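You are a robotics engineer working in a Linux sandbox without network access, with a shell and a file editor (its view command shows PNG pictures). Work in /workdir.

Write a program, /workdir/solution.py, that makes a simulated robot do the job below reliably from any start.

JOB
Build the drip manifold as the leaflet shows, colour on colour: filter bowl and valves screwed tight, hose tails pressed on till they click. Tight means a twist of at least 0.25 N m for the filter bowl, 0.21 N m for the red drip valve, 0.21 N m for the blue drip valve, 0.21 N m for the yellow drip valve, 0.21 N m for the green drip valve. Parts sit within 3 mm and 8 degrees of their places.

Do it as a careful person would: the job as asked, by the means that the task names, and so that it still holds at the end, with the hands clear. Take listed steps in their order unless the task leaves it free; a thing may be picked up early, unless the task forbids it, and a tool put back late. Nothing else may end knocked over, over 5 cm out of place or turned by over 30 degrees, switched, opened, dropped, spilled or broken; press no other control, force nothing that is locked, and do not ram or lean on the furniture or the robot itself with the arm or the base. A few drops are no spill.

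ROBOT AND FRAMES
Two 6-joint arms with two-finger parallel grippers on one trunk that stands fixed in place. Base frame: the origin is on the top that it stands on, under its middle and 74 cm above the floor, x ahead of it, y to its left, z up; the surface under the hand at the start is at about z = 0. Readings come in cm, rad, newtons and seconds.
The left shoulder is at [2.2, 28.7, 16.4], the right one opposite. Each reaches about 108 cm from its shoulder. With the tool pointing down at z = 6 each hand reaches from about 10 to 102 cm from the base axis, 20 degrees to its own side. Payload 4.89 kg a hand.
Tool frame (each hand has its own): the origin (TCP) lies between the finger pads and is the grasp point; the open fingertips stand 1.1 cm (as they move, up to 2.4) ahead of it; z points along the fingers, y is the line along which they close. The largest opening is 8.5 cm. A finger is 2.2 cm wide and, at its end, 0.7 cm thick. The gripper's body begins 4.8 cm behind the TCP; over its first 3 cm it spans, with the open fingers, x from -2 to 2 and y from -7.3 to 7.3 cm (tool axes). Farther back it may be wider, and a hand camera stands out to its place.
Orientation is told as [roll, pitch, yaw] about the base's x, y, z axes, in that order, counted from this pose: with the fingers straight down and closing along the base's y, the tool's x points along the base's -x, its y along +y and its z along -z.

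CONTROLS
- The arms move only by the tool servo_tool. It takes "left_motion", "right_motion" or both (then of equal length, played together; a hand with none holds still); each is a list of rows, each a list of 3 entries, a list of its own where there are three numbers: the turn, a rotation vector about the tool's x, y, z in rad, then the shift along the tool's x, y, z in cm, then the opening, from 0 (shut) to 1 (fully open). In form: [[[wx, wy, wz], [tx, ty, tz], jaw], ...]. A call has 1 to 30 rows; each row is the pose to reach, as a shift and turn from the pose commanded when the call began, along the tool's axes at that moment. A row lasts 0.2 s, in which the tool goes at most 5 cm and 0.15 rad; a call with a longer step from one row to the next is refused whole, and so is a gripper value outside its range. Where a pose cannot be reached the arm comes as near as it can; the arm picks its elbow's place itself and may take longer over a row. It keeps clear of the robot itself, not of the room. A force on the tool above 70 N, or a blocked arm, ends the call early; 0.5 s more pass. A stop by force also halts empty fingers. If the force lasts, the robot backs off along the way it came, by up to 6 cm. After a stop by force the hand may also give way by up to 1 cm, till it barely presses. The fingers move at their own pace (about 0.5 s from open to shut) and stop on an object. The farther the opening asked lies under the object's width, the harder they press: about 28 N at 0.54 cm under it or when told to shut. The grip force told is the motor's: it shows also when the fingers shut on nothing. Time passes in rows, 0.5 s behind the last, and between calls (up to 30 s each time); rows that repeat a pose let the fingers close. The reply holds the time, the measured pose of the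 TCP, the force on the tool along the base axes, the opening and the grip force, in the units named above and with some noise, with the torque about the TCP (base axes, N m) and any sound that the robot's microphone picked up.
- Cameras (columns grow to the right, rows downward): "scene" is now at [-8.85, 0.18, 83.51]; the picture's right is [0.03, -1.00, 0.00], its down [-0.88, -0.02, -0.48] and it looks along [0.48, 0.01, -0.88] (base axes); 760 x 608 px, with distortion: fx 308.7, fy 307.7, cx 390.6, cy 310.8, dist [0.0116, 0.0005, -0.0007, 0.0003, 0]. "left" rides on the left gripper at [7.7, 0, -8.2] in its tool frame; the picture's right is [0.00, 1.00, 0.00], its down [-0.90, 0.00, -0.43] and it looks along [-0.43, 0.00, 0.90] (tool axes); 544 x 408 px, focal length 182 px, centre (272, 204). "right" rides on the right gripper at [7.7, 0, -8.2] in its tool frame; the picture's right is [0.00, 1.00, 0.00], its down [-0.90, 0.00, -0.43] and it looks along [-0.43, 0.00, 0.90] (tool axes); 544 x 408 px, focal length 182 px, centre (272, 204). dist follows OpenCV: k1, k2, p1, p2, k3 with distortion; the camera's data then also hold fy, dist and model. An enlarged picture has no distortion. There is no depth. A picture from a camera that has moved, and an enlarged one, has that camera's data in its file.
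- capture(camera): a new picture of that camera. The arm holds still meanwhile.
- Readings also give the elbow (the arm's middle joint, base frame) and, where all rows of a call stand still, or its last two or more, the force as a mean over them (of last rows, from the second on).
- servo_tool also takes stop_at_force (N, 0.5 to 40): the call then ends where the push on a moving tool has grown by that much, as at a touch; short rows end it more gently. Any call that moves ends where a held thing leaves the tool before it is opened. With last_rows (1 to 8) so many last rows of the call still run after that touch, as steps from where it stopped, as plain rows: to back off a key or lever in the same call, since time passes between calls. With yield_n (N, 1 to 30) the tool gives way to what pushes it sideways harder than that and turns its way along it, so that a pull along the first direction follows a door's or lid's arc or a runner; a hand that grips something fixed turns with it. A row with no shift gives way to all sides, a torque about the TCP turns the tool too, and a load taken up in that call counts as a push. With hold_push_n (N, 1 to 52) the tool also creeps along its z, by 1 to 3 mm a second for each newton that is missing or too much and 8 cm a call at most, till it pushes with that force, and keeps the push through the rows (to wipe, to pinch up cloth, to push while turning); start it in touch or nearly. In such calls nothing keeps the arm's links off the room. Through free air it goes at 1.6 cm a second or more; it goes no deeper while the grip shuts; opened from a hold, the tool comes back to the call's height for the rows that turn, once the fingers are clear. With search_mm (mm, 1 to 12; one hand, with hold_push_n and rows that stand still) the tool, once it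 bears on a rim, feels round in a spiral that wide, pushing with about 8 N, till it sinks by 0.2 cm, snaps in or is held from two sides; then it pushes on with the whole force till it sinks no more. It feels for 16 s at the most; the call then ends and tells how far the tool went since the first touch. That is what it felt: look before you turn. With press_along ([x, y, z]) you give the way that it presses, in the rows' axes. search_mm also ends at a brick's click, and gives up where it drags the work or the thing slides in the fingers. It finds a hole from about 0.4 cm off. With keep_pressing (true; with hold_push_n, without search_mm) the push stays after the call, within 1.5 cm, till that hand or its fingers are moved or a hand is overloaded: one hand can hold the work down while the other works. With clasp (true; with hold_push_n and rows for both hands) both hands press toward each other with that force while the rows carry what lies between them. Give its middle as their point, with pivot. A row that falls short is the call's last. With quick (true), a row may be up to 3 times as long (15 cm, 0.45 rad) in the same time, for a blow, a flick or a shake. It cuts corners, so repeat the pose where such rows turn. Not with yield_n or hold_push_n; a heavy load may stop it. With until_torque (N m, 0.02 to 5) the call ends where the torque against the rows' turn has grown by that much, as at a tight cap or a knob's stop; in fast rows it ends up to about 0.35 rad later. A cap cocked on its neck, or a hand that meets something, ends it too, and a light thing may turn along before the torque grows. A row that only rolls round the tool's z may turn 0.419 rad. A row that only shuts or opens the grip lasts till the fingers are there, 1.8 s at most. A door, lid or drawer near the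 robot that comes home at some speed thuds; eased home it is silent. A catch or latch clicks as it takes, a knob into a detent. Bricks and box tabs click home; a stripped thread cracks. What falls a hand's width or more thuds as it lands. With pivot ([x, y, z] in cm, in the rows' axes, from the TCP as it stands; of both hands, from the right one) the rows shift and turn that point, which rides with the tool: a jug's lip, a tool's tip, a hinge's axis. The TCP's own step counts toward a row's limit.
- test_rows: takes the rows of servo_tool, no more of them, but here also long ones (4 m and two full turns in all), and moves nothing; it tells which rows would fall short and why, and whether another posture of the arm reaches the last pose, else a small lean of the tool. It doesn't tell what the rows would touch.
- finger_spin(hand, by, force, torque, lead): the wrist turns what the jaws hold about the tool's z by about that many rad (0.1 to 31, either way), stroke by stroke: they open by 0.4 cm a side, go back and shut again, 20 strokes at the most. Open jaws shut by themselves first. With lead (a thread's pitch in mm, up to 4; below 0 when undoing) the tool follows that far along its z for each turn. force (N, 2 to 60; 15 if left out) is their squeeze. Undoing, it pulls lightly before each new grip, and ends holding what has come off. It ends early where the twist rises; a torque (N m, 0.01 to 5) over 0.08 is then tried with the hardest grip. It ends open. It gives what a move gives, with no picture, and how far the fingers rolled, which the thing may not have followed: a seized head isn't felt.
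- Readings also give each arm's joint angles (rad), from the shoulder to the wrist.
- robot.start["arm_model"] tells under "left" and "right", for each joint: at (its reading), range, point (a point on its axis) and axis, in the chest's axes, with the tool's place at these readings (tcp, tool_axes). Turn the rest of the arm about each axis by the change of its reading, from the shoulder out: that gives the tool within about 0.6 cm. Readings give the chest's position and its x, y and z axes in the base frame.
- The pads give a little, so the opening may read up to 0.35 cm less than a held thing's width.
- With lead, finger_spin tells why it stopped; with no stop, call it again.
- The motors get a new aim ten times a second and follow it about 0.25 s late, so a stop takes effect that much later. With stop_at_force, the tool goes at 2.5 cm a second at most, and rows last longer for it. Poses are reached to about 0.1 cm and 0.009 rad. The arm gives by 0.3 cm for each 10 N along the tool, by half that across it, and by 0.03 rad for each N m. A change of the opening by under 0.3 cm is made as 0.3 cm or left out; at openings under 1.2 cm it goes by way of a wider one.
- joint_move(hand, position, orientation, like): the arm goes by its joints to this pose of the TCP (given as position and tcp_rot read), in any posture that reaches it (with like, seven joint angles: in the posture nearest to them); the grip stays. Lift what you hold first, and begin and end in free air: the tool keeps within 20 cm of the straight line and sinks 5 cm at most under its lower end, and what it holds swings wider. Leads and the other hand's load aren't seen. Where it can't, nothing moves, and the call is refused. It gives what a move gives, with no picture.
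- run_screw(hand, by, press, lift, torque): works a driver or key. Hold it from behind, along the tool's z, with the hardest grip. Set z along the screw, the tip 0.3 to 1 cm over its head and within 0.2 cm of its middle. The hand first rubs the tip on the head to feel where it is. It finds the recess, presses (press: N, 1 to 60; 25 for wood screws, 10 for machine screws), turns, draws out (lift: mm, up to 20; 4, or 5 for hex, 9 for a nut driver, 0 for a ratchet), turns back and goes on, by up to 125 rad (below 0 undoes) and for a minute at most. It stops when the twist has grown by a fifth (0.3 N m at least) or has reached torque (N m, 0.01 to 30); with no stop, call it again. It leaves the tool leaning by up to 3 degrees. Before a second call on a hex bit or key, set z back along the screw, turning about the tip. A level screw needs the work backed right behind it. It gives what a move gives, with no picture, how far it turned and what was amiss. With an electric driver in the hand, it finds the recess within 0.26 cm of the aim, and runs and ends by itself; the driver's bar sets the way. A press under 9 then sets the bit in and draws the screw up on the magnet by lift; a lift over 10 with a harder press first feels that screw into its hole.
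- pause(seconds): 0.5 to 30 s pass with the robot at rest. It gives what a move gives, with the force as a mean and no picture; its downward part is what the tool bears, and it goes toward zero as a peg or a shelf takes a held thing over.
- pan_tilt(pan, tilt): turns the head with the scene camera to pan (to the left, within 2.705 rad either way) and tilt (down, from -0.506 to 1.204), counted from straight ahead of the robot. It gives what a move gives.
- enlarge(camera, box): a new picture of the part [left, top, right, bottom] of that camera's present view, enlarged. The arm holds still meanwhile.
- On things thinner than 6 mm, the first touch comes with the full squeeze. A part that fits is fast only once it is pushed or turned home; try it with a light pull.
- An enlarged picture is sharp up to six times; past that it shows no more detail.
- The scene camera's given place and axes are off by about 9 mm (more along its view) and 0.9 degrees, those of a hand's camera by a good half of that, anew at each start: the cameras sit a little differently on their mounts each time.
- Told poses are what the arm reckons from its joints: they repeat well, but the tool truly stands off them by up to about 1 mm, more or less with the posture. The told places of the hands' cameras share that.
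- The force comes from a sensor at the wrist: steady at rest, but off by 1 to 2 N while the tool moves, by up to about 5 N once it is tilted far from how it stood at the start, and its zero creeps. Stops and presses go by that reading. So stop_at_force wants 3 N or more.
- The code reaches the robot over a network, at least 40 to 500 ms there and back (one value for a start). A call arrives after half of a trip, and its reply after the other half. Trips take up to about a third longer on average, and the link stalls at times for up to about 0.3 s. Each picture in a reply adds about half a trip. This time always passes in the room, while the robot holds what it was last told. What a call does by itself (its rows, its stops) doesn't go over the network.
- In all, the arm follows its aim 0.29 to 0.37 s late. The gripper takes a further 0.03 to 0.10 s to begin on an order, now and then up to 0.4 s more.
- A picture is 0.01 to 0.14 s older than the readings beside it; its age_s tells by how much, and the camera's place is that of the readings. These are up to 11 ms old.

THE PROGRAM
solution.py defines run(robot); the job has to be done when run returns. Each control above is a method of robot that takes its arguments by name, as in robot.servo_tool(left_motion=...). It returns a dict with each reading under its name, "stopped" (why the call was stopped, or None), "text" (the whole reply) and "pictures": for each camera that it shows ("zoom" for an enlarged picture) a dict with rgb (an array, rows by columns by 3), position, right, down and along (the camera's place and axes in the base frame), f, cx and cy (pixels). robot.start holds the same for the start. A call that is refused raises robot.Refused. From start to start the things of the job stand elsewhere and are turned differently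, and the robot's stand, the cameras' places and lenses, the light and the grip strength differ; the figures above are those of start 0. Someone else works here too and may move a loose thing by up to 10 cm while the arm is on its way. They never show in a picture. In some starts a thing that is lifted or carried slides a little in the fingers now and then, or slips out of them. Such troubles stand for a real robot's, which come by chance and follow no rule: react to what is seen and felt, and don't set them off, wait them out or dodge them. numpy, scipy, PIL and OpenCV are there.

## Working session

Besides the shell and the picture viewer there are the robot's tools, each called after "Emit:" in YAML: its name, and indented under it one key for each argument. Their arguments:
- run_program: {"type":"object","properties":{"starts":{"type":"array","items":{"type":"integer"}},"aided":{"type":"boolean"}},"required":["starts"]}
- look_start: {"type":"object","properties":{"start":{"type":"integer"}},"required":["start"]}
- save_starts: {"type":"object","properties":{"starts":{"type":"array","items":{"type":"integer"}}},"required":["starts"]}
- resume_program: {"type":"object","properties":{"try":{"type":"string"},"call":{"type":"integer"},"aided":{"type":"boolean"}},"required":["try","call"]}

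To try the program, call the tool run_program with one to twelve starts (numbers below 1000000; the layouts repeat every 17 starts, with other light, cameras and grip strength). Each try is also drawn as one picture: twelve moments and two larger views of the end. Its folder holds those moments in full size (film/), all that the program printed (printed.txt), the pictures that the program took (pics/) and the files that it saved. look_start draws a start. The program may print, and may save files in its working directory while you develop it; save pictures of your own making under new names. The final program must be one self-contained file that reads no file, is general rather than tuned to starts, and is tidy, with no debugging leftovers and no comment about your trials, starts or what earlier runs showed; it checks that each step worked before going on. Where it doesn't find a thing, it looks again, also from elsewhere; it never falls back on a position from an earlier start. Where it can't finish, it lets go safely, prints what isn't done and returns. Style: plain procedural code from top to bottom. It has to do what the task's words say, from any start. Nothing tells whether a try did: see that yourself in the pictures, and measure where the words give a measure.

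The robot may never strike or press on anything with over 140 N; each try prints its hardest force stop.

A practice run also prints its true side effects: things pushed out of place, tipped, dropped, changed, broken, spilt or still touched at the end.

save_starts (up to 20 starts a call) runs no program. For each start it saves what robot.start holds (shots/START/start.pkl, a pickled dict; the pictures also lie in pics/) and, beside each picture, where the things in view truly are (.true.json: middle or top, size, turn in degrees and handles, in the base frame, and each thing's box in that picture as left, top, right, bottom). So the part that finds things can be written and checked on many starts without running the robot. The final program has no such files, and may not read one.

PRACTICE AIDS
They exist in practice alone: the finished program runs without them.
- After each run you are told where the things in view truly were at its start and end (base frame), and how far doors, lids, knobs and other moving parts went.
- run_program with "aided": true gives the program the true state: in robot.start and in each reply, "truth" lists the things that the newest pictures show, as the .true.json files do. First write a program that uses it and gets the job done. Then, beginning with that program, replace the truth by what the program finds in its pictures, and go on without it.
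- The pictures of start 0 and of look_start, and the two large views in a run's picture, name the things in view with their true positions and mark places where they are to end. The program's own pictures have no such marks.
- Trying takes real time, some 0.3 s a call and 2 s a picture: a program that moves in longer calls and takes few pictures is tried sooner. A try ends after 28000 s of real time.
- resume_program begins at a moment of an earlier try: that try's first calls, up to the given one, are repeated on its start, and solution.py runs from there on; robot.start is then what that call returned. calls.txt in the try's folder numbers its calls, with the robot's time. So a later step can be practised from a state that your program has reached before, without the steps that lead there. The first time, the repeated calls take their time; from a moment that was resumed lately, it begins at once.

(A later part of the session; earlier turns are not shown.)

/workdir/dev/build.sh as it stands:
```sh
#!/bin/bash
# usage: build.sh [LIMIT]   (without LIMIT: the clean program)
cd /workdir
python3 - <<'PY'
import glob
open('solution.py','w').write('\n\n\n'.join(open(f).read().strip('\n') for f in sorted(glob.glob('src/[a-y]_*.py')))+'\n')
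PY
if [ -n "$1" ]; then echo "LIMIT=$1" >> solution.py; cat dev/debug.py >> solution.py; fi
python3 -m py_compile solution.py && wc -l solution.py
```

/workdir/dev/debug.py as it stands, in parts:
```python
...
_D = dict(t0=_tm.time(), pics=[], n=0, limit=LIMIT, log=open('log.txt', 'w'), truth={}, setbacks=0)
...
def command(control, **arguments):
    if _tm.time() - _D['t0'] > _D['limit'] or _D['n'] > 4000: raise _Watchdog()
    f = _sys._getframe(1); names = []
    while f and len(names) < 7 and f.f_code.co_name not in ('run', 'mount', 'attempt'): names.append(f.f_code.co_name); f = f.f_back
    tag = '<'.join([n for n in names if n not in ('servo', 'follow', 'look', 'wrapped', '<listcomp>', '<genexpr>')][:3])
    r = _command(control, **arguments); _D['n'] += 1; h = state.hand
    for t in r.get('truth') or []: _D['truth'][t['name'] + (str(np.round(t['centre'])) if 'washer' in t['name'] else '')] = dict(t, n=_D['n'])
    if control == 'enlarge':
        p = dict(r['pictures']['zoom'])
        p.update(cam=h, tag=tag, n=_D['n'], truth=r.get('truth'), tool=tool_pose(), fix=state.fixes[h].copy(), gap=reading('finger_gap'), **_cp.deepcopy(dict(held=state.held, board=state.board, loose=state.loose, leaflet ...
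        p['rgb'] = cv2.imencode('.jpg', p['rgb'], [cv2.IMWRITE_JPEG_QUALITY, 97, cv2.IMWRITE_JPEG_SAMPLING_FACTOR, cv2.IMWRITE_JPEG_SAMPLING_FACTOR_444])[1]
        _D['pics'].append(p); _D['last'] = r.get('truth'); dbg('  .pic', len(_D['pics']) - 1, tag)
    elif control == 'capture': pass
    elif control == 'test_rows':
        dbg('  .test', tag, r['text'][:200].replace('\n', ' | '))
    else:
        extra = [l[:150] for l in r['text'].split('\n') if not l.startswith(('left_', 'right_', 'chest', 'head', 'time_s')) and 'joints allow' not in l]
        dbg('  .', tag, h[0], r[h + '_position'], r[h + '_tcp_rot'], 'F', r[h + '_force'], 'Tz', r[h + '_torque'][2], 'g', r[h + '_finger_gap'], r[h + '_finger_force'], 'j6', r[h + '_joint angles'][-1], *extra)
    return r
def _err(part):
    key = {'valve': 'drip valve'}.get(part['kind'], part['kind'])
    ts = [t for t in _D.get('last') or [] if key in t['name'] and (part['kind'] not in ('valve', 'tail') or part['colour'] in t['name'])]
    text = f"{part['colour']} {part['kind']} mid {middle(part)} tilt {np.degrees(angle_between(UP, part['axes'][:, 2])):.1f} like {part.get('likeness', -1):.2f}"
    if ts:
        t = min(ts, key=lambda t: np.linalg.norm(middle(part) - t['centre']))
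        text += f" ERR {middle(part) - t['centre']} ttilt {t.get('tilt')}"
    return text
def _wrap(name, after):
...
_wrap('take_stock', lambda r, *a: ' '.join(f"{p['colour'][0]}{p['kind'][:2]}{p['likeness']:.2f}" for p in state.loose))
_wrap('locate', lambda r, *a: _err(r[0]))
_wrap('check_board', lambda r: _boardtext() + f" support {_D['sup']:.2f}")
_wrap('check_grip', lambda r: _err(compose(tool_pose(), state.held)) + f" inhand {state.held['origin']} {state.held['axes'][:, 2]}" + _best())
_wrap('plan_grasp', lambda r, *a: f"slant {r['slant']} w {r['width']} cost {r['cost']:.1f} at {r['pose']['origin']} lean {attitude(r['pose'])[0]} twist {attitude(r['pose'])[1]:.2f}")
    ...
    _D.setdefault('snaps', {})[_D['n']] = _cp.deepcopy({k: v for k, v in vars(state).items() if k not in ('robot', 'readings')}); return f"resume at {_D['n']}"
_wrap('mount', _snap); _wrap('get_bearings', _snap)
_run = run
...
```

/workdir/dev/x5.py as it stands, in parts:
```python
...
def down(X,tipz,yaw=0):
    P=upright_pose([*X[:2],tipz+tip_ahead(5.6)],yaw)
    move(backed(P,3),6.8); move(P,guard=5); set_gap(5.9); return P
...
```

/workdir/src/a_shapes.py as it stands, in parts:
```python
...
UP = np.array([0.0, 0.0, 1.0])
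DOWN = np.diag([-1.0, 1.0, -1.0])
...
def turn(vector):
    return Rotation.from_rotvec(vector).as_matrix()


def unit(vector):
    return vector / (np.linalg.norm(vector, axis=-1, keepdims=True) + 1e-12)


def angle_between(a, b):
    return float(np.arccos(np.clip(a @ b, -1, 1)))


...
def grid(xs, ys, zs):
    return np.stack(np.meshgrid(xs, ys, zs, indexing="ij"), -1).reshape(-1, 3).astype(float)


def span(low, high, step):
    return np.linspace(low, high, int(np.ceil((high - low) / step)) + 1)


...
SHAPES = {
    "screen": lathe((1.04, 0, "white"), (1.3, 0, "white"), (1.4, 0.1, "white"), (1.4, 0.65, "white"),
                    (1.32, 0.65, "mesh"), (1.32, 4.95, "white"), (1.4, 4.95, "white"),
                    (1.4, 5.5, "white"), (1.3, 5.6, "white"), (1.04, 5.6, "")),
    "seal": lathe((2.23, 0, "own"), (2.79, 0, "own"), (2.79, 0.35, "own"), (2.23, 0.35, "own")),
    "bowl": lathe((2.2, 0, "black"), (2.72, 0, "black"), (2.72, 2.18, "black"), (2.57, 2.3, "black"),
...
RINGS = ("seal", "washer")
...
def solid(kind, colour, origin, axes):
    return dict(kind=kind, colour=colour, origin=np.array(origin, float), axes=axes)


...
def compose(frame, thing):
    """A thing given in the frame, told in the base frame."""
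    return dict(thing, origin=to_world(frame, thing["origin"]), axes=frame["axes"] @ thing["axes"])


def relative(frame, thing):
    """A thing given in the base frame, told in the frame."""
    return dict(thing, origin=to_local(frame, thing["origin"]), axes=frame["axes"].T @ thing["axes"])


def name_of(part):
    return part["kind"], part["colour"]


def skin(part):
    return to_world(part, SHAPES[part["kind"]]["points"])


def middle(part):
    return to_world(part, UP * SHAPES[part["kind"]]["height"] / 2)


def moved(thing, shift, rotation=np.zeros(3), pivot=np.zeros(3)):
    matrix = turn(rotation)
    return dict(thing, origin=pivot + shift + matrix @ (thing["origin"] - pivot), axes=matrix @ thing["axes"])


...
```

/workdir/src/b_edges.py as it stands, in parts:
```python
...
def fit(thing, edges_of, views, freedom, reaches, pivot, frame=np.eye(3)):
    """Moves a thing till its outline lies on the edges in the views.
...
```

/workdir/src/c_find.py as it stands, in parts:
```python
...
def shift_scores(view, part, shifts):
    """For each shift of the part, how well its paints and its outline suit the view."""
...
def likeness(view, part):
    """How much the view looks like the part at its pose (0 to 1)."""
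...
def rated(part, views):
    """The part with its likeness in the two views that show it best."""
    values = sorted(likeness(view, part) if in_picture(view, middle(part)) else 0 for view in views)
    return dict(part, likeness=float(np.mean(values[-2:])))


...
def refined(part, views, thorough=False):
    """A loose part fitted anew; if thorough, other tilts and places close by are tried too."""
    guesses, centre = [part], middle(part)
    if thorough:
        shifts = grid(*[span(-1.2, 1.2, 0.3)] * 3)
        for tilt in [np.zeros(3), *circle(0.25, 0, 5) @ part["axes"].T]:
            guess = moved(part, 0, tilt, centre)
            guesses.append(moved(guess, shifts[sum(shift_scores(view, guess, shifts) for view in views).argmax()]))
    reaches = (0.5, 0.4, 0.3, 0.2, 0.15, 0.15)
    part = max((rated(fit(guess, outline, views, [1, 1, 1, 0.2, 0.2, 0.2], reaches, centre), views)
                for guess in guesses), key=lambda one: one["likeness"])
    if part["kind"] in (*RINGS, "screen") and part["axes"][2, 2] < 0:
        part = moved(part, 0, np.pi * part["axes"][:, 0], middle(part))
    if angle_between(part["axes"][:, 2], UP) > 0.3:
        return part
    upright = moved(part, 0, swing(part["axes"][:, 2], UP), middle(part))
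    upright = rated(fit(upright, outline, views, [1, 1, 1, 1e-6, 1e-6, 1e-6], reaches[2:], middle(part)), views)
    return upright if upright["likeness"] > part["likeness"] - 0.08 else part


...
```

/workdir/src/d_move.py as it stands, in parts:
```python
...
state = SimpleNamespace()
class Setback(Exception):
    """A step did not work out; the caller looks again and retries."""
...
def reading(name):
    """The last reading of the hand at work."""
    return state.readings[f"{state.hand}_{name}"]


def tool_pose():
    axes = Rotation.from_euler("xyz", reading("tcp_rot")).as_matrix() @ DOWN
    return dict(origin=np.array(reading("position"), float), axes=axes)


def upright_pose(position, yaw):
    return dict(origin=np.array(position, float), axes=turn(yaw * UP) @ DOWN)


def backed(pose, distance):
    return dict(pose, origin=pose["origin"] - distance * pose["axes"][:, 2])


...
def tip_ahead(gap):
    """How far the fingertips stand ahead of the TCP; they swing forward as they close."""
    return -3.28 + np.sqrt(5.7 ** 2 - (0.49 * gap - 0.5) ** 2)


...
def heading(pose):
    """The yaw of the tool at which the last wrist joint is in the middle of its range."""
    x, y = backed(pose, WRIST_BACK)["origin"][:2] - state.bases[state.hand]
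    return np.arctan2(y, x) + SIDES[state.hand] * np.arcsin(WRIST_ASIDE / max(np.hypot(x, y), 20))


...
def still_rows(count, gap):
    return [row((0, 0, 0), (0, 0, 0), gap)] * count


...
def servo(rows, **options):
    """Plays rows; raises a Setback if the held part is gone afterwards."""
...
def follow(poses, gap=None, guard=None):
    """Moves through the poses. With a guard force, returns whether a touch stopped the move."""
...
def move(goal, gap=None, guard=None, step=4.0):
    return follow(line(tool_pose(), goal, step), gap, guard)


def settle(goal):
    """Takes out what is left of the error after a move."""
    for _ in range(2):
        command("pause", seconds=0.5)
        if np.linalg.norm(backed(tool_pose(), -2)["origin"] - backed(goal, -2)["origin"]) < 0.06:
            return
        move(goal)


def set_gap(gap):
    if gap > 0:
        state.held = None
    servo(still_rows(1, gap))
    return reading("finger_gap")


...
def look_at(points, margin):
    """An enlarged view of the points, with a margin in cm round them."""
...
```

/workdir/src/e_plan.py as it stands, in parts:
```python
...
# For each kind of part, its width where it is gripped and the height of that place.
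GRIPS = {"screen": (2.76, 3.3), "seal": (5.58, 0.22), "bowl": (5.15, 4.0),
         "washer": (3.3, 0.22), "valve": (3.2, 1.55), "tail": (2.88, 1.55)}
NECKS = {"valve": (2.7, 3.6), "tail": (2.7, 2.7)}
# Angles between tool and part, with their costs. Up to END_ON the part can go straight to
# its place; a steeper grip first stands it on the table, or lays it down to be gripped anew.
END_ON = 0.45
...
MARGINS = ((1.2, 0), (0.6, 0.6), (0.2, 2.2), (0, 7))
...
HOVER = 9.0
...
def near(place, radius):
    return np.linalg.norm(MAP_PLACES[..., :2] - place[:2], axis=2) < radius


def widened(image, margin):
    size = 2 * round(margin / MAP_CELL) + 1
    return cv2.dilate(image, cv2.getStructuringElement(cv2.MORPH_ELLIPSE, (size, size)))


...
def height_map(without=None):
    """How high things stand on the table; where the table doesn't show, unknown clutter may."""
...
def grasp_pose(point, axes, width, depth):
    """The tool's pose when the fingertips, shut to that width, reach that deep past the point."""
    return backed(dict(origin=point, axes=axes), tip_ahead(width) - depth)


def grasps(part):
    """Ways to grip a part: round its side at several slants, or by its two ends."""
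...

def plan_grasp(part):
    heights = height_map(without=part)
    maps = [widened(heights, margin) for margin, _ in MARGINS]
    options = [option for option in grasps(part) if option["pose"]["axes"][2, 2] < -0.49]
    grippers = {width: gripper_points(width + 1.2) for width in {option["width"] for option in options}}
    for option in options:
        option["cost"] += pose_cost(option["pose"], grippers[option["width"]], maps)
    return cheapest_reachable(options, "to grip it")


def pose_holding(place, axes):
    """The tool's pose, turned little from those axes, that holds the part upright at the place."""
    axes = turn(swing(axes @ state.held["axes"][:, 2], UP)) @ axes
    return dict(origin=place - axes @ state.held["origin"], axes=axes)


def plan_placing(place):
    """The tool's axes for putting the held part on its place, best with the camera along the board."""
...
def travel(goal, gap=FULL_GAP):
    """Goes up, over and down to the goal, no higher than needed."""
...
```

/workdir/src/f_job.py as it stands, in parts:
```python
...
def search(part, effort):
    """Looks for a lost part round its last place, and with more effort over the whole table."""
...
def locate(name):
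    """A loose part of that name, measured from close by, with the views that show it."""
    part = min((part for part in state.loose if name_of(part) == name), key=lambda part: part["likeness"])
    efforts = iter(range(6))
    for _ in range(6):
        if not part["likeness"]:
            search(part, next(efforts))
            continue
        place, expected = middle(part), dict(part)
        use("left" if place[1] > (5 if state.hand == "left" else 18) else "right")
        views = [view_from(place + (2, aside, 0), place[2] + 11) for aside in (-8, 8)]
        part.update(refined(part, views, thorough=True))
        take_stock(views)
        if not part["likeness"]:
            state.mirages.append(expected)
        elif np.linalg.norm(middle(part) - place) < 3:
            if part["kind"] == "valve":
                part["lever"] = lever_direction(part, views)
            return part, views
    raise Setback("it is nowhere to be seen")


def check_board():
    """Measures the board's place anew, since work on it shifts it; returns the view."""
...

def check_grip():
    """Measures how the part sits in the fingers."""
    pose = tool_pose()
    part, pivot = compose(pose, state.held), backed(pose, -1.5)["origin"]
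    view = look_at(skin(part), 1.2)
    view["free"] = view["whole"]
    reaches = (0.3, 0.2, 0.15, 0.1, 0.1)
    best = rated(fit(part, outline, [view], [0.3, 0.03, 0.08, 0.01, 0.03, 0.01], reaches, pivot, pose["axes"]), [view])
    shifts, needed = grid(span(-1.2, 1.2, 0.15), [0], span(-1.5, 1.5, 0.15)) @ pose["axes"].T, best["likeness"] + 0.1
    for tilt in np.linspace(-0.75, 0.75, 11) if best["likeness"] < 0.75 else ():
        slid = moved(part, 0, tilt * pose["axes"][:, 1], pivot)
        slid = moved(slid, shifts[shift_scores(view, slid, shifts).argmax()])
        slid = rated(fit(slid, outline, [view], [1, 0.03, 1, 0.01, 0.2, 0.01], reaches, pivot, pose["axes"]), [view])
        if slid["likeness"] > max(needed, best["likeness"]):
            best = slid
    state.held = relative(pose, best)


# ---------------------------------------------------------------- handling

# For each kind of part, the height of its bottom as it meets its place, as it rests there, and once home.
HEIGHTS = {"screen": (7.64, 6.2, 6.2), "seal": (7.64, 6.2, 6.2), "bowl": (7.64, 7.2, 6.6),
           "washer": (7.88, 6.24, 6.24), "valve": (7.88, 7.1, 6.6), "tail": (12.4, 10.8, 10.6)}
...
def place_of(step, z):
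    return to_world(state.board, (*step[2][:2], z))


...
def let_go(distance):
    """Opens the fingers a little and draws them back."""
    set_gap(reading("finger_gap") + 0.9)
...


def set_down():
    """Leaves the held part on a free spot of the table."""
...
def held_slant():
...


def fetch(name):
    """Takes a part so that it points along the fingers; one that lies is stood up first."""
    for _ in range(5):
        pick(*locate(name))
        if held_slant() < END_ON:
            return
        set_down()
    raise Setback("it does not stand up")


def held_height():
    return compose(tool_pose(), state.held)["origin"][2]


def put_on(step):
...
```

Emit:
run_program:
  starts: [14,19,0]
  aided: true

```text
start 14: the program ran to its end; ended at 278 s after 215 calls; force stops 0; side effects: none; picture: runs/016_start14/film.png
truly, at the start (base frame, cm): manifold board middle [32.3, 12.0, 4.0], turned -90.0 degrees; filter seal middle [44.8, 33.5, 1.9], turned -90.0 degrees; filter screen middle [49.3, 39.7, 3.7], turned 15.0 degrees; valve washer middle [36.8, 41.0, 1.9], turned -90.0 degrees; valve washer middle [36.8, 33.5, 1.9], turned -90.0 degrees; valve washer middle [29.8, 41.0, 1.9], turned -90.0 degrees; valve washer middle [29.8, 33.5, 1.9], turned -90.0 degrees; red drip valve middle [45.6, -17.8, 3.8], turned -153.0 degrees; red hose tail middle [31.7, -15.5, 3.4], turned 44.0 degrees; blue drip valve middle [48.4, -8.9, 3.8], turned -176.0 degrees; blue hose tail middle [38.4, -20.8, 3.4], turned -14.0 degrees; yellow drip valve middle [41.7, -30.6, 3.8], turned -35.0 degrees; yellow hose tail middle [39.4, -8.2, 3.4], turned -26.0 degrees; green drip valve middle [30.6, -26.9, 3.8], turned -52.0 degrees; green hose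 tail middle [48.5, -28.1, 3.4], turned 49.0 degrees; jar sealer switch middle [89.5, 26.0, 15.8], turned to -0.0 degrees (shut 0.0, open 50.0)
truly, at the end (base frame, cm): manifold board middle [32.3, 12.0, 4.0], turned -90.0 degrees; filter seal middle [44.8, 33.6, 1.9], turned -93.0 degrees; filter screen middle [49.3, 39.8, 3.7], turned 15.0 degrees; valve washer middle [36.8, 41.1, 1.9], turned -90.0 degrees; valve washer middle [36.8, 33.6, 1.9], turned -90.0 degrees; valve washer middle [29.8, 41.1, 1.9], turned -90.0 degrees; valve washer middle [29.8, 33.6, 1.9], turned -90.0 degrees; filter bowl middle [33.3, 51.7, 4.3], turned -4.0 degrees; red drip valve middle [45.6, -17.8, 3.8], turned -153.0 degrees; red hose tail middle [31.7, -15.5, 3.4], turned 44.0 degrees; blue drip valve middle [48.4, -8.9, 3.8], turned -176.0 degrees; blue hose tail middle [38.4, -20.8, 3.4], turned -14.0 degrees; yellow drip valve middle [41.7, -30.6, 3.8], turned -35.0 degrees; yellow hose tail middle [39.4, -8.2, 3.4], turned -26.0 degrees; green drip valve middle [30.6, -26.9, 3.8], turned -52.0 degrees; green hose tail middle [48.5, -28.1, 3.4], turned 49.0 degrees
truly, parts that move: jar sealer switch turns from 0 (shut) to 50 (open) degrees: -0 at the start, -0 to -0 on the way, -0 at the end
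real 239 cpu 1 pics 24 setbacks 0 mounted 0

start 19: the program ran to its end; ended at 270 s after 218 calls; force stops 0; side effects: none; picture: runs/016_start19/film.png
truly, at the start (base frame, cm): manifold board middle [32.3, 2.0, 4.0], turned -90.0 degrees; filter seal middle [44.8, 23.5, 1.9], turned -90.0 degrees; filter screen middle [49.0, 34.0, 3.7], turned 70.0 degrees; valve washer middle [36.8, 31.0, 1.9], turned -90.0 degrees; valve washer middle [36.8, 23.5, 1.9], turned -90.0 degrees; valve washer middle [29.8, 31.0, 1.9], turned -90.0 degrees; valve washer middle [29.8, 23.5, 1.9], turned -90.0 degrees; filter bowl middle [40.6, 47.1, 4.0], turned 179.0 degrees; red drip valve middle [44.2, -29.9, 3.8], turned 12.0 degrees; red hose tail middle [27.9, -24.9, 3.4], turned 21.0 degrees; blue drip valve middle [47.6, 3.2, 2.9], turned -104.0 degrees; blue hose tail middle [30.5, -40.2, 3.4], turned -62.0 degrees; yellow drip valve middle [48.1, -37.4, 3.8], turned 40.0 degrees; yellow hose tail middle [42.9, -24.5, 3.4], turned 151.0 degrees; green drip valve middle [39.4, -41.3, 3.8], turned -30.0 degrees; green hose tail middle [41.8, -34.9, 3.4], turned -87.0 degrees
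truly, at the end (base frame, cm): manifold board middle [32.3, 2.0, 4.0], turned -90.0 degrees; filter seal middle [44.8, 23.5, 1.9], turned -90.0 degrees; filter screen middle [49.0, 34.0, 3.7], turned 70.0 degrees; valve washer middle [36.8, 31.0, 1.9], turned -90.0 degrees; valve washer middle [36.8, 23.5, 1.9], turned -90.0 degrees; valve washer middle [29.8, 31.0, 1.9], turned -90.0 degrees; valve washer middle [29.8, 23.5, 1.9], turned -90.0 degrees; filter bowl middle [40.6, 47.2, 4.0], turned 179.0 degrees; red drip valve middle [44.2, -29.9, 3.8], turned 12.0 degrees; red hose tail middle [27.9, -24.9, 3.4], turned 21.0 degrees; blue drip valve middle [47.6, 3.2, 2.9], turned -104.0 degrees; blue hose tail middle [30.5, -40.2, 3.4], turned -62.0 degrees; yellow drip valve middle [48.1, -37.4, 3.8], turned 40.0 degrees; yellow hose tail middle [42.9, -24.5, 3.4], turned 151.0 degrees; green drip valve middle [39.4, -41.3, 3.8], turned -30.0 degrees; green hose tail middle [41.8, -34.9, 3.4], turned -87.0 degrees
real 231 cpu 2 pics 24 setbacks 0 mounted 0

start 0: the program ran to its end; ended at 312 s after 220 calls; force stops 0; side effects: none; picture: runs/016_start0/film.png
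truly, at the start (base frame, cm): manifold board middle [32.3, 2.0, 4.0], turned -90.0 degrees; filter seal middle [44.8, 23.5, 1.9], turned -90.0 degrees; filter screen middle [42.7, 37.3, 3.7], turned 103.0 degrees; valve washer middle [36.8, 31.0, 1.9], turned -90.0 degrees; valve washer middle [36.8, 23.5, 1.9], turned -90.0 degrees; valve washer middle [29.8, 31.0, 1.9], turned -90.0 degrees; valve washer middle [29.8, 23.5, 1.9], turned -90.0 degrees; filter bowl middle [33.6, 38.4, 4.3], turned -16.0 degrees; red drip valve middle [52.6, -47.5, 1.4], turned 114.0 degrees; red hose tail middle [40.7, -20.1, 3.4], turned 106.0 degrees; blue drip valve middle [45.6, 14.1, 2.9], turned 167.0 degrees; blue hose tail middle [38.8, -46.7, 1.5], turned -9.0 degrees; yellow drip valve middle [35.7, -33.9, 3.8], turned -76.0 degrees; yellow hose tail middle [35.1, -25.7, 3.4], turned 65.0 degrees; green drip valve middle [46.0, -24.0, 3.8], turned 160.0 degrees; green hose tail middle [52.8, -31.7, 1.4], turned -99.0 degrees
truly, at the end (base frame, cm): manifold board middle [32.3, 2.0, 4.0], turned -90.0 degrees; filter seal middle [45.0, 23.5, 1.9], turned -90.0 degrees; filter screen middle [42.7, 37.3, 3.7], turned 103.0 degrees; valve washer middle [36.8, 31.0, 1.9], turned -90.0 degrees; valve washer middle [36.8, 23.5, 1.9], turned -90.0 degrees; valve washer middle [29.8, 31.0, 1.9], turned -90.0 degrees; valve washer middle [29.8, 23.5, 1.9], turned -90.0 degrees; filter bowl middle [33.6, 38.4, 4.3], turned -16.0 degrees; red drip valve middle [52.6, -47.5, 1.4], turned 114.0 degrees; red hose tail middle [40.7, -20.1, 3.4], turned 106.0 degrees; blue drip valve middle [45.6, 14.1, 2.9], turned 167.0 degrees; blue hose tail middle [38.8, -46.7, 1.5], turned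 -9.0 degrees; yellow drip valve middle [35.7, -33.9, 3.8], turned -76.0 degrees; yellow hose tail middle [35.1, -25.7, 3.4], turned 65.0 degrees; green drip valve middle [46.0, -24.0, 3.8], turned 160.0 degrees; green hose tail middle [52.8, -31.7, 1.4], turned -99.0 degrees
real 246 cpu 1 pics 24 setbacks 0 mounted 0
```

```bash
cd /workdir && for s in 14 19 0; do grep -A9 RESULT runs/016_start$s/log.txt; done
```

```text
[215 277.6] RESULT 
n1 c5.5 w5.6 f1.1 > w5.57 f0.0 z2.9 | n1 c5.47 w5.6 f3.3 > w5.47 f0.0 z1.9 | n1 c5.53 w5.6 f0.4 > w5.6 f0.6 z3.0
n1 c5.44 w5.6 f2.7 > w5.47 f0.1 z1.9 | n1 c5.56 w5.6 f0.4 > w5.6 f0.4 z3.0 | n1 c5.41 w5.6 f6.0 > w5.4 f0.0 z1.9
n4 c5.5 w5.6 f3.2 > w5.47 f0.1 z1.9 | n4 c5.47 w5.6 f3.2 > w5.53 f0.6 z2.8 | n4 c5.53 w5.6 f0.9 > w5.6 f0.8 z2.1
n4 c5.44 w5.6 f2.4 > w5.47 f0.1 z2.9 | n4 c5.56 w5.6 f1.6 > w5.57 f0.7 z2.7 | n4 c5.41 w5.57 f5.7 > w5.36 f0.2 z1.9
n2 c5.5 w5.6 f3.1 > w5.47 f0.9 z2.6 | n2 c5.47 w5.57 f3.3 > w5.47 f0.7 z2.6 | n2 c5.53 w5.6 f0.5 > w5.57 f0.0 z1.9
n2 c5.44 w5.57 f3.0 > w5.47 f0.2 z2.6 | n2 c5.56 w5.6 f0.3 > w5.57 f0.3 z2.6 | n2 c5.41 w5.57 f4.7 > w5.4 f0.1 z1.9
n10 c5.5 w5.6 f3.0 > w5.47 f0.0 z1.9 | n10 c5.47 w5.6 f2.8 > w5.53 f1.1 z2.6 | n10 c5.53 w5.6 f0.4 > w5.6 f0.5 z3.1
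n10 c5.44 w5.6 f3.9 > w5.6 f6.3 z1.9 | n10 c5.56 w5.57 f0.9 > w5.57 f1.0 z3.1 | n10 c5.41 w5.57 f4.7 > w5.6 f5.5 z1.9
[218 269.7] RESULT 
n1 c5.5 w5.62 f1.5 > w5.58 f0.4 z2.8 | n1 c5.47 w5.62 f3.2 > w5.5 f0.1 z1.9 | n1 c5.53 w5.62 f0.6 > w5.62 f0.4 z3.0
n1 c5.44 w5.62 f3.0 > w5.5 f0.1 z1.9 | n1 c5.56 w5.62 f0.3 > w5.62 f0.3 z3.0 | n1 c5.41 w5.62 f6.6 > w5.38 f0.1 z1.9
n4 c5.5 w5.62 f3.5 > w5.5 f0.1 z1.9 | n4 c5.47 w5.62 f2.9 > w5.5 f0.4 z2.7 | n4 c5.53 w5.62 f0.7 > w5.58 f0.1 z2.9
n4 c5.44 w5.62 f5.8 > w5.38 f0.1 z1.9 | n4 c5.56 w5.62 f0.1 > w5.62 f0.1 z1.9 | n4 c5.41 w5.62 f4.9 > w5.62 f6.0 z2.1
n2 c5.5 w5.62 f0.5 > w5.62 f0.5 z3.1 | n2 c5.47 w5.62 f3.6 > w5.5 f0.0 z1.9 | n2 c5.53 w5.62 f0.2 > w5.62 f0.3 z3.1
n2 c5.44 w5.62 f3.0 > w5.5 f0.0 z1.9 | n2 c5.56 w5.62 f0.2 > w5.62 f0.3 z3.1 | n2 c5.41 w5.62 f6.3 > w5.38 f0.1 z1.9
n10 c5.5 w5.62 f2.8 > w5.5 f0.0 z1.9 | n10 c5.47 w5.62 f3.1 > w5.5 f0.0 z1.9 | n10 c5.53 w5.62 f0.0 > w5.62 f0.1 z3.1
n10 c5.44 w5.62 f3.9 > w5.42 f0.0 z1.9 | n10 c5.56 w5.62 f0.6 > w5.58 f0.4 z2.9 | n10 c5.41 w5.62 f6.3 > w5.34 f0.0 z1.9
[220 311.4] RESULT 
n1 c5.5 w5.6 f1.3 > w5.56 f1.0 z2.9 | n1 c5.47 w5.6 f2.8 > w5.47 f0.0 z1.9 | n1 c5.53 w5.6 f0.2 > w5.6 f0.1 z2.9
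n1 c5.44 w5.6 f3.7 > w5.44 f0.0 z1.9 | n1 c5.56 w5.63 f0.1 > w5.63 f0.0 z1.9 | n1 c5.41 w5.6 f5.3 > w5.4 f0.0 z1.9
n4 c5.5 w5.6 f1.5 > w5.47 f0.0 z1.9 | n4 c5.47 w5.6 f1.7 > w5.53 f0.3 z2.7 | n4 c5.53 w5.6 f0.4 > w5.6 f0.5 z3.1
n4 c5.44 w5.6 f3.6 > w5.4 f0.0 z1.9 | n4 c5.56 w5.6 f0.0 > w5.6 f0.1 z1.9 | n4 c5.41 w5.6 f5.5 > w5.36 f0.6 z1.9
n2 c5.5 w5.6 f0.4 > w5.6 f0.6 z3.0 | n2 c5.47 w5.6 f2.3 > w5.47 f0.1 z1.9 | n2 c5.53 w5.6 f0.1 > w5.6 f0.0 z3.2
n2 c5.44 w5.6 f3.3 > w5.4 f0.0 z1.9 | n2 c5.56 w5.6 f0.1 > w5.6 f0.1 z1.9 | n2 c5.41 w5.6 f5.5 > w5.4 f0.0 z1.9
n10 c5.5 w5.6 f1.9 > w5.47 f0.0 z1.9 | n10 c5.47 w5.6 f2.4 > w5.47 f0.1 z1.9 | n10 c5.53 w5.6 f0.1 > w5.6 f0.1 z2.6
n10 c5.44 w5.6 f3.1 > w5.6 f5.6 z2.0 | n10 c5.56 w5.6 f0.6 > w5.6 f0.1 z3.0 | n10 c5.41 w5.6 f5.3 > w5.6 f4.5 z2.1
```

```bash
cd /workdir
python3 - <<'EOF'
import re
def sub(path, old, new, count=1):
    s=open(path).read()
    assert s.count(old)>=1, (path, old)
    assert count!=1 or s.count(old)==1, ('multi', old)
    open(path,'w').write(s.replace(old,new))
open('dev/ed.py','w').write('''def sub(name, old, new, count=1):
    import glob
    path=glob.glob('/workdir/src/'+name+'_*.py')[0] if len(name)==1 else name
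    s=open(path).read()
    assert s.count(old)>=1, ('missing', path, old)
    assert count!=1 or s.count(old)==1, ('multi', old)
    open(path,'w').write(s.replace(old,new))
def setfn(name, fn, new):
    import glob,re
    path=glob.glob('/workdir/src/'+name+'_*.py')[0]
    s=open(path).read()
    m=re.search(r'^def '+fn+r'\\(.*?(?=\\n\\n\\n|\\Z)', s, re.S|re.M)
    assert m, fn
    open(path,'w').write(s[:m.start()]+new.strip('\\n')+s[m.end():])
''')
import sys; sys.path.insert(0,'dev')
from ed import *
sub('e','"seal": (5.58, 0.22)','"seal": (0.8, 0.22)')
sub('e','''NECKS = {"valve": (2.7, 3.6), "tail": (2.7, 2.7)}
''','''NECKS = {"valve": (2.7, 3.6), "tail": (2.7, 2.7)}
SEAL_WALL = 2.39
''')
sub('e','''def plan_grasp(part):
    heights = height_map(without=part)
    maps = [widened(heights, margin) for margin, _ in MARGINS]
    options = [option for option in grasps(part) if option["pose"]["axes"][2, 2] < -0.49]
''','''def wall_grasps(seal):
    """The soft seal stays round only if it is pinched by its wall, best where that stands highest."""
    (width, height), axis = GRIPS["seal"], seal["axes"][:, 2]
    for axes in (turn(yaw * UP) @ DOWN for yaw in np.arange(24) * np.pi / 12):
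        for outward in np.outer((-1, 1), unit(np.cross(axis, axes[:, 0]))):
            pose = grasp_pose(seal["origin"] + SEAL_WALL * outward + height * axis, axes, width, 0.45)
            yield dict(pose=pose, width=width, slant=0, cost=-20 * outward[2])


def rim_grasps(seal):
    """Ways to put the fingers round the outside of a level seal."""
    width = 2 * SHAPES["seal"]["radius"]
    for yaw in np.arange(24) * np.pi / 12:
        yield dict(pose=grasp_pose(seal["origin"], turn(yaw * UP) @ DOWN, width, 0.6), width=width, slant=0, cost=0)


def plan_grasp(part, ways):
    heights = height_map(without=part)
    maps = [widened(heights, margin) for margin, _ in MARGINS]
    options = [option for option in ways(part) if option["pose"]["axes"][2, 2] < -0.49]
''')
setfn('f','check_grip','''
def check_grip():
    """Measures how the part sits in the fingers; it may have slid or swivelled there."""
    pose, hinge = tool_pose(), np.eye(3)[0 if state.held["kind"] == "seal" else 1]
    part, pivot = compose(pose, state.held), backed(pose, -2 if state.held["kind"] in RINGS else -1.5)["origin"]
    view = look_at(skin(part), 1.2)
    view["free"] = view["whole"]
    reaches, tight, loose = (0.3, 0.2, 0.15, 0.1, 0.1), np.r_[0.3, 0.03, 0.08, 0.01 + 0.02 * hinge], np.r_[1, 0.03, 1, 0.01 + 0.2 * hinge]
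    if part["kind"] == "seal":
        tight = loose = [0.3, 0.05, 0.08, 0.2, 0.1, 0.01]
    best = rated(fit(part, outline, [view], tight, reaches, pivot, pose["axes"]), [view])
    shifts, needed = grid(span(-1.2, 1.2, 0.15), [0], span(-1.5, 1.5, 0.15) * loose[2]) @ pose["axes"].T, best["likeness"] + 0.1
    for tilt in np.linspace(-0.75, 0.75, 11) if best["likeness"] < 0.75 else ():
        slid = moved(part, 0, tilt * pose["axes"] @ hinge, pivot)
        slid = moved(slid, shifts[shift_scores(view, slid, shifts).argmax()])
        slid = rated(fit(slid, outline, [view], loose, reaches, pivot, pose["axes"]), [view])
        if slid["likeness"] > max(needed, best["likeness"]):
            best = slid
    state.held = relative(pose, best)
''')
setfn('f','pick','''
def reach_round(part, ways):
    """Brings the open fingers round the part, with a last look on the way; returns the grasp."""
    grasp = plan_grasp(part, ways)
    pose, width = grasp["pose"], grasp["width"]
    travel(backed(pose, HOVER), width + 1.2)
    command("pause", seconds=0.5)
    view = look_at(skin(part), 1.5)
    anew = fit(part, outline, [view], [0.4, 0.4, 0.03, 1e-3, 1e-3, 1e-3], (0.4, 0.3, 0.2, 0.15, 0.1), middle(part))
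    if likeness(view, anew) < 0.3:
        raise Setback("it is no longer where it was")
    pose = moved(pose, middle(anew) - middle(part))
    part.update(anew)
    move(backed(pose, HOVER - 2))
    touched = move(backed(pose, 1), guard=6)
    if not touched:
        settle(backed(pose, 1))
        touched = move(pose, guard=4, step=0.2)
    if touched:
        # The fingertips swing forward as they close, so they need that much room.
        move(backed(tool_pose(), tip_ahead(width) - tip_ahead(width + 1.2) + (0 if part["kind"] in RINGS else 0.1)))
    return dict(grasp, short=np.linalg.norm(tool_pose()["origin"] - pose["origin"]))


def ease_off(seal, gap):
    """Lifts the seal half off its peg, which leaves no room for a finger inside it.

    The ring folds up under the least squeeze, so the fingers barely touch it.
    Returns False if the fingers find that it lies flat on something instead.
    """
    if reach_round(seal, rim_grasps)["short"] > 0.4:
        move(backed(tool_pose(), HOVER))
        return False
    set_gap(gap + 0.37)
    set_gap(gap)
    lifted, heights = backed(tool_pose(), 1), height_map(without=seal)
    way = min(np.outer((1, -1), lifted["axes"][:, 0]), key=lambda way: max(3, heights[near(seal["origin"] + 3 * way, 3)].max()))
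    follow([lifted, lifted, moved(lifted, 1.1 * way), moved(lifted, 2.2 * way)])
    let_go(7)
    return True


def pick(part):
    """Grips the part and lifts it clear."""
    grasp = reach_round(part, wall_grasps if part["kind"] == "seal" else grasps)
    state.tried.append(grasp["pose"]["axes"])
    if grasp["short"] > (0.8 if part["kind"] in RINGS else 0.6):
        raise Setback("something is in the way of the fingers")
    if abs(set_gap(0) - grasp["width"]) > 0.45:
        set_gap(grasp["width"] + 1.2)
        raise Setback("the fingers missed it")
    state.loose = [other for other in state.loose if other is not part]
    state.held = relative(tool_pose(), solid(*name_of(part), part["origin"], part["axes"]))
    aside = middle(state.held)[1]
    state.held = moved(state.held, np.array([0, np.sign(aside) * SEAL_WALL * (part["kind"] == "seal") - aside, 0]))
    move(moved(tool_pose(), 3 * UP), step=0.8)
    state.tried.pop()
''')
setfn('f','fetch','''
def fetch(name):
    """Takes a part so that it points along the fingers; one that lies is stood up first."""
    for light_gap in (5.53, 5.55, 5.51, 5.53, 5.56, 5.48):
        part = locate(name)
        on_peg = name[0] == "seal" and part["origin"][2] > 1.3 and angle_between(part["axes"][:, 2], UP) < 0.15
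        if on_peg and ease_off(part, light_gap):
            continue
        pick(part)
        if held_slant() < END_ON:
            return
        set_down()
    raise Setback("it cannot be taken the right way up")
''')
sub('f','''measured from close by, with the views that show it."""''','''measured from close by."""''')
sub('f','return part, views','return part')
setfn('f','put_on','''
def lower_onto(step, axes):
    """Lowers the held part from above its place; returns whether it is ready to be let go."""
    kind, (entry, rest, _) = step[0], HEIGHTS[step[0]]
    above = pose_holding(place_of(step, entry + 0.6), axes)
    if move(above, guard=5):
        return False
    settle(above)
    if kind == "seal":
        # The finger inside the ring has no room beside the screen, so the ring slides down by itself.
        return True
    move(pose_holding(place_of(step, rest - 0.6), axes), guard=4, step=0.15)
    slack = 0.9 if kind in RINGS else 0.25
    if kind not in RINGS and held_height() > rest + slack:
        servo(still_rows(3, 0), hold_push_n=6, search_mm=4, press_along=[float(v) for v in -above["axes"][2]])
    return held_height() < rest + slack + 0.1


def put_on(step):
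    """Carries the held part to its place, lowers it and lets go of it."""
    kind, (entry, rest, _) = step[0], HEIGHTS[step[0]]
    hover = entry + {"seal": 3, "bowl": 7}.get(kind, 5)
    for _ in range(3):
        axes = plan_placing(place_of(step, entry if kind == "seal" else rest))
        travel(pose_holding(place_of(step, hover), axes))
        check_board()
        check_grip()
        if held_slant() > END_ON + 0.1 or abs(reading("finger_gap") - GRIPS[kind][0]) > 0.45:
            raise Setback("it has shifted in the fingers")
        state.tried.append(axes)
        move(pose_holding(place_of(step, hover - 1.5), axes))
        if lower_onto(step, axes):
            state.placed = step
            let_go(4 if kind == "seal" else 8)
            return
        move(moved(tool_pose(), (hover - held_height()) * UP), step=1)
    raise Setback("it does not go onto its place")


def seat_ring(step, twist):
    """Centres a ring that has caught on the thread between the fingers, then pushes it down."""
    inner, outer = 2 * SHAPES[step[0]]["profile"][:2, 0]
    seat = place_of(step, step[2][2] + 0.15 + tip_ahead(outer))
    pose = upright_pose(seat, heading(upright_pose(seat, 0)) + twist)
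    move(backed(pose, 7), outer + 2)
    if not move(pose, guard=4):
        set_gap(outer + 0.1)
        set_gap(outer + 1)
    move(backed(pose, 2.6), step=2)
    set_gap(inner + 0.3)
    move(backed(pose, 0.5), guard=4, step=0.2)
    let_go(8)
''')
sub('f','"seal": (7.64, 6.2, 6.2)','"seal": (11.6, 6.2, 6.2)')
sub('f','''    for _ in range(2):
        check_board()
        beside''','''    for twist in (0, 1.5, -0.7, 0.7, None) if step[0] in RINGS else (0, None):
        check_board()
        beside''')
sub('f','''        pose = tool_pose()
        travel(upright_pose(place_of(step, pose["origin"][2]), heading(pose)))
''','''        if twist is not None and step[0] in RINGS:
            seat_ring(step, twist)
        elif twist is not None:
            travel(upright_pose(place_of(step, tool_pose()["origin"][2]), heading(tool_pose()) + twist))
''')
sub('dev/debug.py',"_wrap('locate', lambda r, *a: _err(r[0]))","_wrap('locate', lambda r, *a: _err(r))")
sub('dev/debug.py',"and 'joints allow' not in l]","and 'joints allow' not in l and 'stops so far' not in l]")
sub('dev/debug.py',"_wrap('mount', _snap)","_wrap('look_at', lambda r, *a: [(t['name'], t['centre'], t['tilt']) for t in _D.get('last') or [] if _sys._getframe(2).f_code.co_name == 'height_on_place' and np.linalg.norm(np.subtract(t['centre'], tool_pose()['origin'])[:2]) < 3.2 and 'board' not in t['name']] or None)\n_wrap('mount', _snap)")
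EOF
dev/build.sh 1500; cat > dev/ev.sh <<'EOF'
#!/bin/bash
grep -v -E '^\[[0-9. ]*\]   \.|TAKE_STOCK|resume at' /workdir/runs/$1/log.txt | sed -E 's/ cpu [0-9.]+$//; s/ +/ /g' | cut -c1-${2:-200}
EOF
chmod +x dev/ev.sh
```

```text
1621 solution.py
```

Emit:
run_program:
  starts: [14,2,0]
  aided: true

```text
start 14: the program ran to its end; ended at 1426 s after 962 calls; force stops 0; side effects: none; picture: runs/017_start14/film.png
truly, at the start (base frame, cm): manifold board middle [32.3, 12.0, 4.0], turned -90.0 degrees; filter seal middle [44.8, 33.5, 1.9], turned -90.0 degrees; filter screen middle [49.3, 39.7, 3.7], turned 15.0 degrees; valve washer middle [36.8, 41.0, 1.9], turned -90.0 degrees; valve washer middle [36.8, 33.5, 1.9], turned -90.0 degrees; valve washer middle [29.8, 41.0, 1.9], turned -90.0 degrees; valve washer middle [29.8, 33.5, 1.9], turned -90.0 degrees; red drip valve middle [45.6, -17.8, 3.8], turned -153.0 degrees; red hose tail middle [31.7, -15.5, 3.4], turned 44.0 degrees; blue drip valve middle [48.4, -8.9, 3.8], turned -176.0 degrees; blue hose tail middle [38.4, -20.8, 3.4], turned -14.0 degrees; yellow drip valve middle [41.7, -30.6, 3.8], turned -35.0 degrees; yellow hose tail middle [39.4, -8.2, 3.4], turned -26.0 degrees; green drip valve middle [30.6, -26.9, 3.8], turned -52.0 degrees; green hose tail middle [48.5, -28.1, 3.4], turned 49.0 degrees; jar sealer switch middle [89.5, 26.0, 15.8], turned to -0.0 degrees (shut 0.0, open 50.0)
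truly, at the end (base frame, cm): manifold board middle [32.8, 11.6, 4.0], turned -89.0 degrees; filter seal middle [37.2, 18.2, 6.4], turned -31.0 degrees; filter screen middle [37.2, 18.2, 9.0], turned 91.0 degrees; valve washer middle [29.2, 21.4, 6.4], turned 17.0 degrees; filter bowl middle [37.3, 18.3, 10.0], turned 31.0 degrees; red drip valve middle [29.2, 21.4, 9.5], turned 1.0 degrees; red hose tail middle [29.2, 21.5, 13.1], turned 105.0 degrees; blue drip valve middle [29.3, 14.9, 9.5], turned -179.0 degrees; blue hose tail middle [29.3, 14.9, 13.1], turned 62.0 degrees; yellow drip valve middle [29.4, 8.3, 9.5], turned -180.0 degrees; yellow hose tail middle [29.4, 8.3, 13.1], turned -161.0 degrees; green drip valve middle [29.5, 1.7, 9.5], turned 179.0 degrees; green hose tail middle [29.5, 1.7, 13.1], turned -44.0 degrees; brown shorts middle [31.1, -48.2, 3.2], its own corners (two of the hem, then the upper outer ends) [[26.8, -44.3, 0.1], [28.8, -55.0, 0.1], [31.6, -56.1, 2.3], [22.5, -45.0, 0.1]], the middle of its top edge [32.4, -56.2, 5.1], 21% lying open; filter parts board middle [33.3, 42.0, 1.1], turned -90.0 degrees
truly, parts that move: jar sealer switch turns from 0 (shut) to 50 (open) degrees: -0 at the start, -0 to -0 on the way, -0 at the end
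The manifold is built.
real 1369 cpu 37 pics 169 setbacks 3 mounted 15

start 2: the program ran to its end; ended at 909 s after 643 calls; force stops 0; side effects: none; picture: runs/017_start2/film.png
truly, at the start (base frame, cm): manifold board middle [32.3, 2.0, 4.0], turned -90.0 degrees; filter seal middle [44.8, 23.5, 1.9], turned -90.0 degrees; filter screen middle [49.0, 34.0, 3.7], turned 70.0 degrees; valve washer middle [36.8, 31.0, 1.9], turned -90.0 degrees; valve washer middle [36.8, 23.5, 1.9], turned -90.0 degrees; valve washer middle [29.8, 31.0, 1.9], turned -90.0 degrees; valve washer middle [29.8, 23.5, 1.9], turned -90.0 degrees; filter bowl middle [40.6, 47.1, 4.0], turned 179.0 degrees; red drip valve middle [44.2, -29.9, 3.8], turned 12.0 degrees; red hose tail middle [27.9, -24.9, 3.4], turned 21.0 degrees; blue drip valve middle [47.6, 3.2, 2.9], turned -104.0 degrees; blue hose tail middle [30.5, -40.2, 3.4], turned -62.0 degrees; yellow drip valve middle [48.1, -37.4, 3.8], turned 40.0 degrees; yellow hose tail middle [42.9, -24.5, 3.4], turned 151.0 degrees; green drip valve middle [39.4, -41.3, 3.8], turned -30.0 degrees; green hose tail middle [41.8, -34.9, 3.4], turned -87.0 degrees
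truly, at the end (base frame, cm): manifold board middle [32.0, 2.0, 4.0], turned -89.0 degrees; filter seal middle [36.6, 8.6, 6.4], turned -24.0 degrees; filter screen middle [36.6, 8.6, 9.0], turned 162.0 degrees; valve washer middle [58.7, 32.9, 0.2], turned -89.0 degrees; valve washer middle [36.8, 23.5, 1.9], turned -90.0 degrees; valve washer middle [29.8, 31.0, 1.9], turned -90.0 degrees; valve washer middle [29.8, 23.5, 1.9], turned -90.0 degrees; filter bowl middle [36.5, 8.6, 10.0], turned -146.0 degrees; red drip valve middle [44.2, -29.9, 3.8], turned 12.0 degrees; red hose tail middle [27.9, -24.9, 3.4], turned 21.0 degrees; blue drip valve middle [47.6, 3.2, 2.9], turned -104.0 degrees; blue hose tail middle [30.5, -40.2, 3.4], turned -62.0 degrees; yellow drip valve middle [48.1, -37.4, 3.8], turned 40.0 degrees; yellow hose tail middle [42.9, -24.5, 3.4], turned 151.0 degrees; green drip valve middle [39.4, -41.3, 3.8], turned -30.0 degrees; green hose tail middle [41.8, -34.9, 3.4], turned -87.0 degrees
Not done: orange washer, orange washer, orange washer, orange washer, green valve, yellow valve, blue valve, red valve, green tail, yellow tail, blue tail, red tail.
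real 747 cpu 35 pics 112 setbacks 8 mounted 3

start 0: the program ran to its end; ended at 1751 s after 1138 calls; force stops 0; side effects: none; picture: runs/017_start0/film.png
truly, at the start (base frame, cm): manifold board middle [32.3, 2.0, 4.0], turned -90.0 degrees; filter seal middle [44.8, 23.5, 1.9], turned -90.0 degrees; filter screen middle [42.7, 37.3, 3.7], turned 103.0 degrees; valve washer middle [36.8, 31.0, 1.9], turned -90.0 degrees; valve washer middle [36.8, 23.5, 1.9], turned -90.0 degrees; valve washer middle [29.8, 31.0, 1.9], turned -90.0 degrees; valve washer middle [29.8, 23.5, 1.9], turned -90.0 degrees; filter bowl middle [33.6, 38.4, 4.3], turned -16.0 degrees; red drip valve middle [52.6, -47.5, 1.4], turned 114.0 degrees; red hose tail middle [40.7, -20.1, 3.4], turned 106.0 degrees; blue drip valve middle [45.6, 14.1, 2.9], turned 167.0 degrees; blue hose tail middle [38.8, -46.7, 1.5], turned -9.0 degrees; yellow drip valve middle [35.7, -33.9, 3.8], turned -76.0 degrees; yellow hose tail middle [35.1, -25.7, 3.4], turned 65.0 degrees; green drip valve middle [46.0, -24.0, 3.8], turned 160.0 degrees; green hose tail middle [52.8, -31.7, 1.4], turned -99.0 degrees
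truly, at the end (base frame, cm): manifold board middle [32.4, 1.7, 4.0], turned -91.0 degrees; filter seal middle [37.0, 8.2, 6.4], turned -76.0 degrees; filter screen middle [37.1, 8.2, 9.0], turned 176.0 degrees; valve washer middle [29.1, 5.0, 6.4], turned -47.0 degrees; valve washer middle [28.9, -8.1, 6.4], turned -167.0 degrees; valve washer middle [29.2, 11.6, 6.4], turned -23.0 degrees; valve washer middle [29.0, -1.5, 6.4], turned -107.0 degrees; filter bowl middle [37.1, 8.2, 10.0], turned 22.0 degrees; red drip valve middle [52.6, -47.5, 1.4], turned 114.0 degrees; red hose tail middle [40.7, -20.1, 3.4], turned 106.0 degrees; blue drip valve middle [45.6, 14.1, 2.9], turned 167.0 degrees; blue hose tail middle [38.8, -46.7, 1.5], turned -9.0 degrees; yellow drip valve middle [29.0, -1.5, 9.5], turned 167.0 degrees; yellow hose tail middle [35.1, -25.7, 3.4], turned 65.0 degrees; green drip valve middle [28.9, -8.2, 9.5], turned -32.0 degrees; green hose tail middle [52.8, -31.7, 1.4], turned -99.0 degrees
WATCHDOG
real 1500 cpu 84 pics 257 setbacks 6 mounted 9
```

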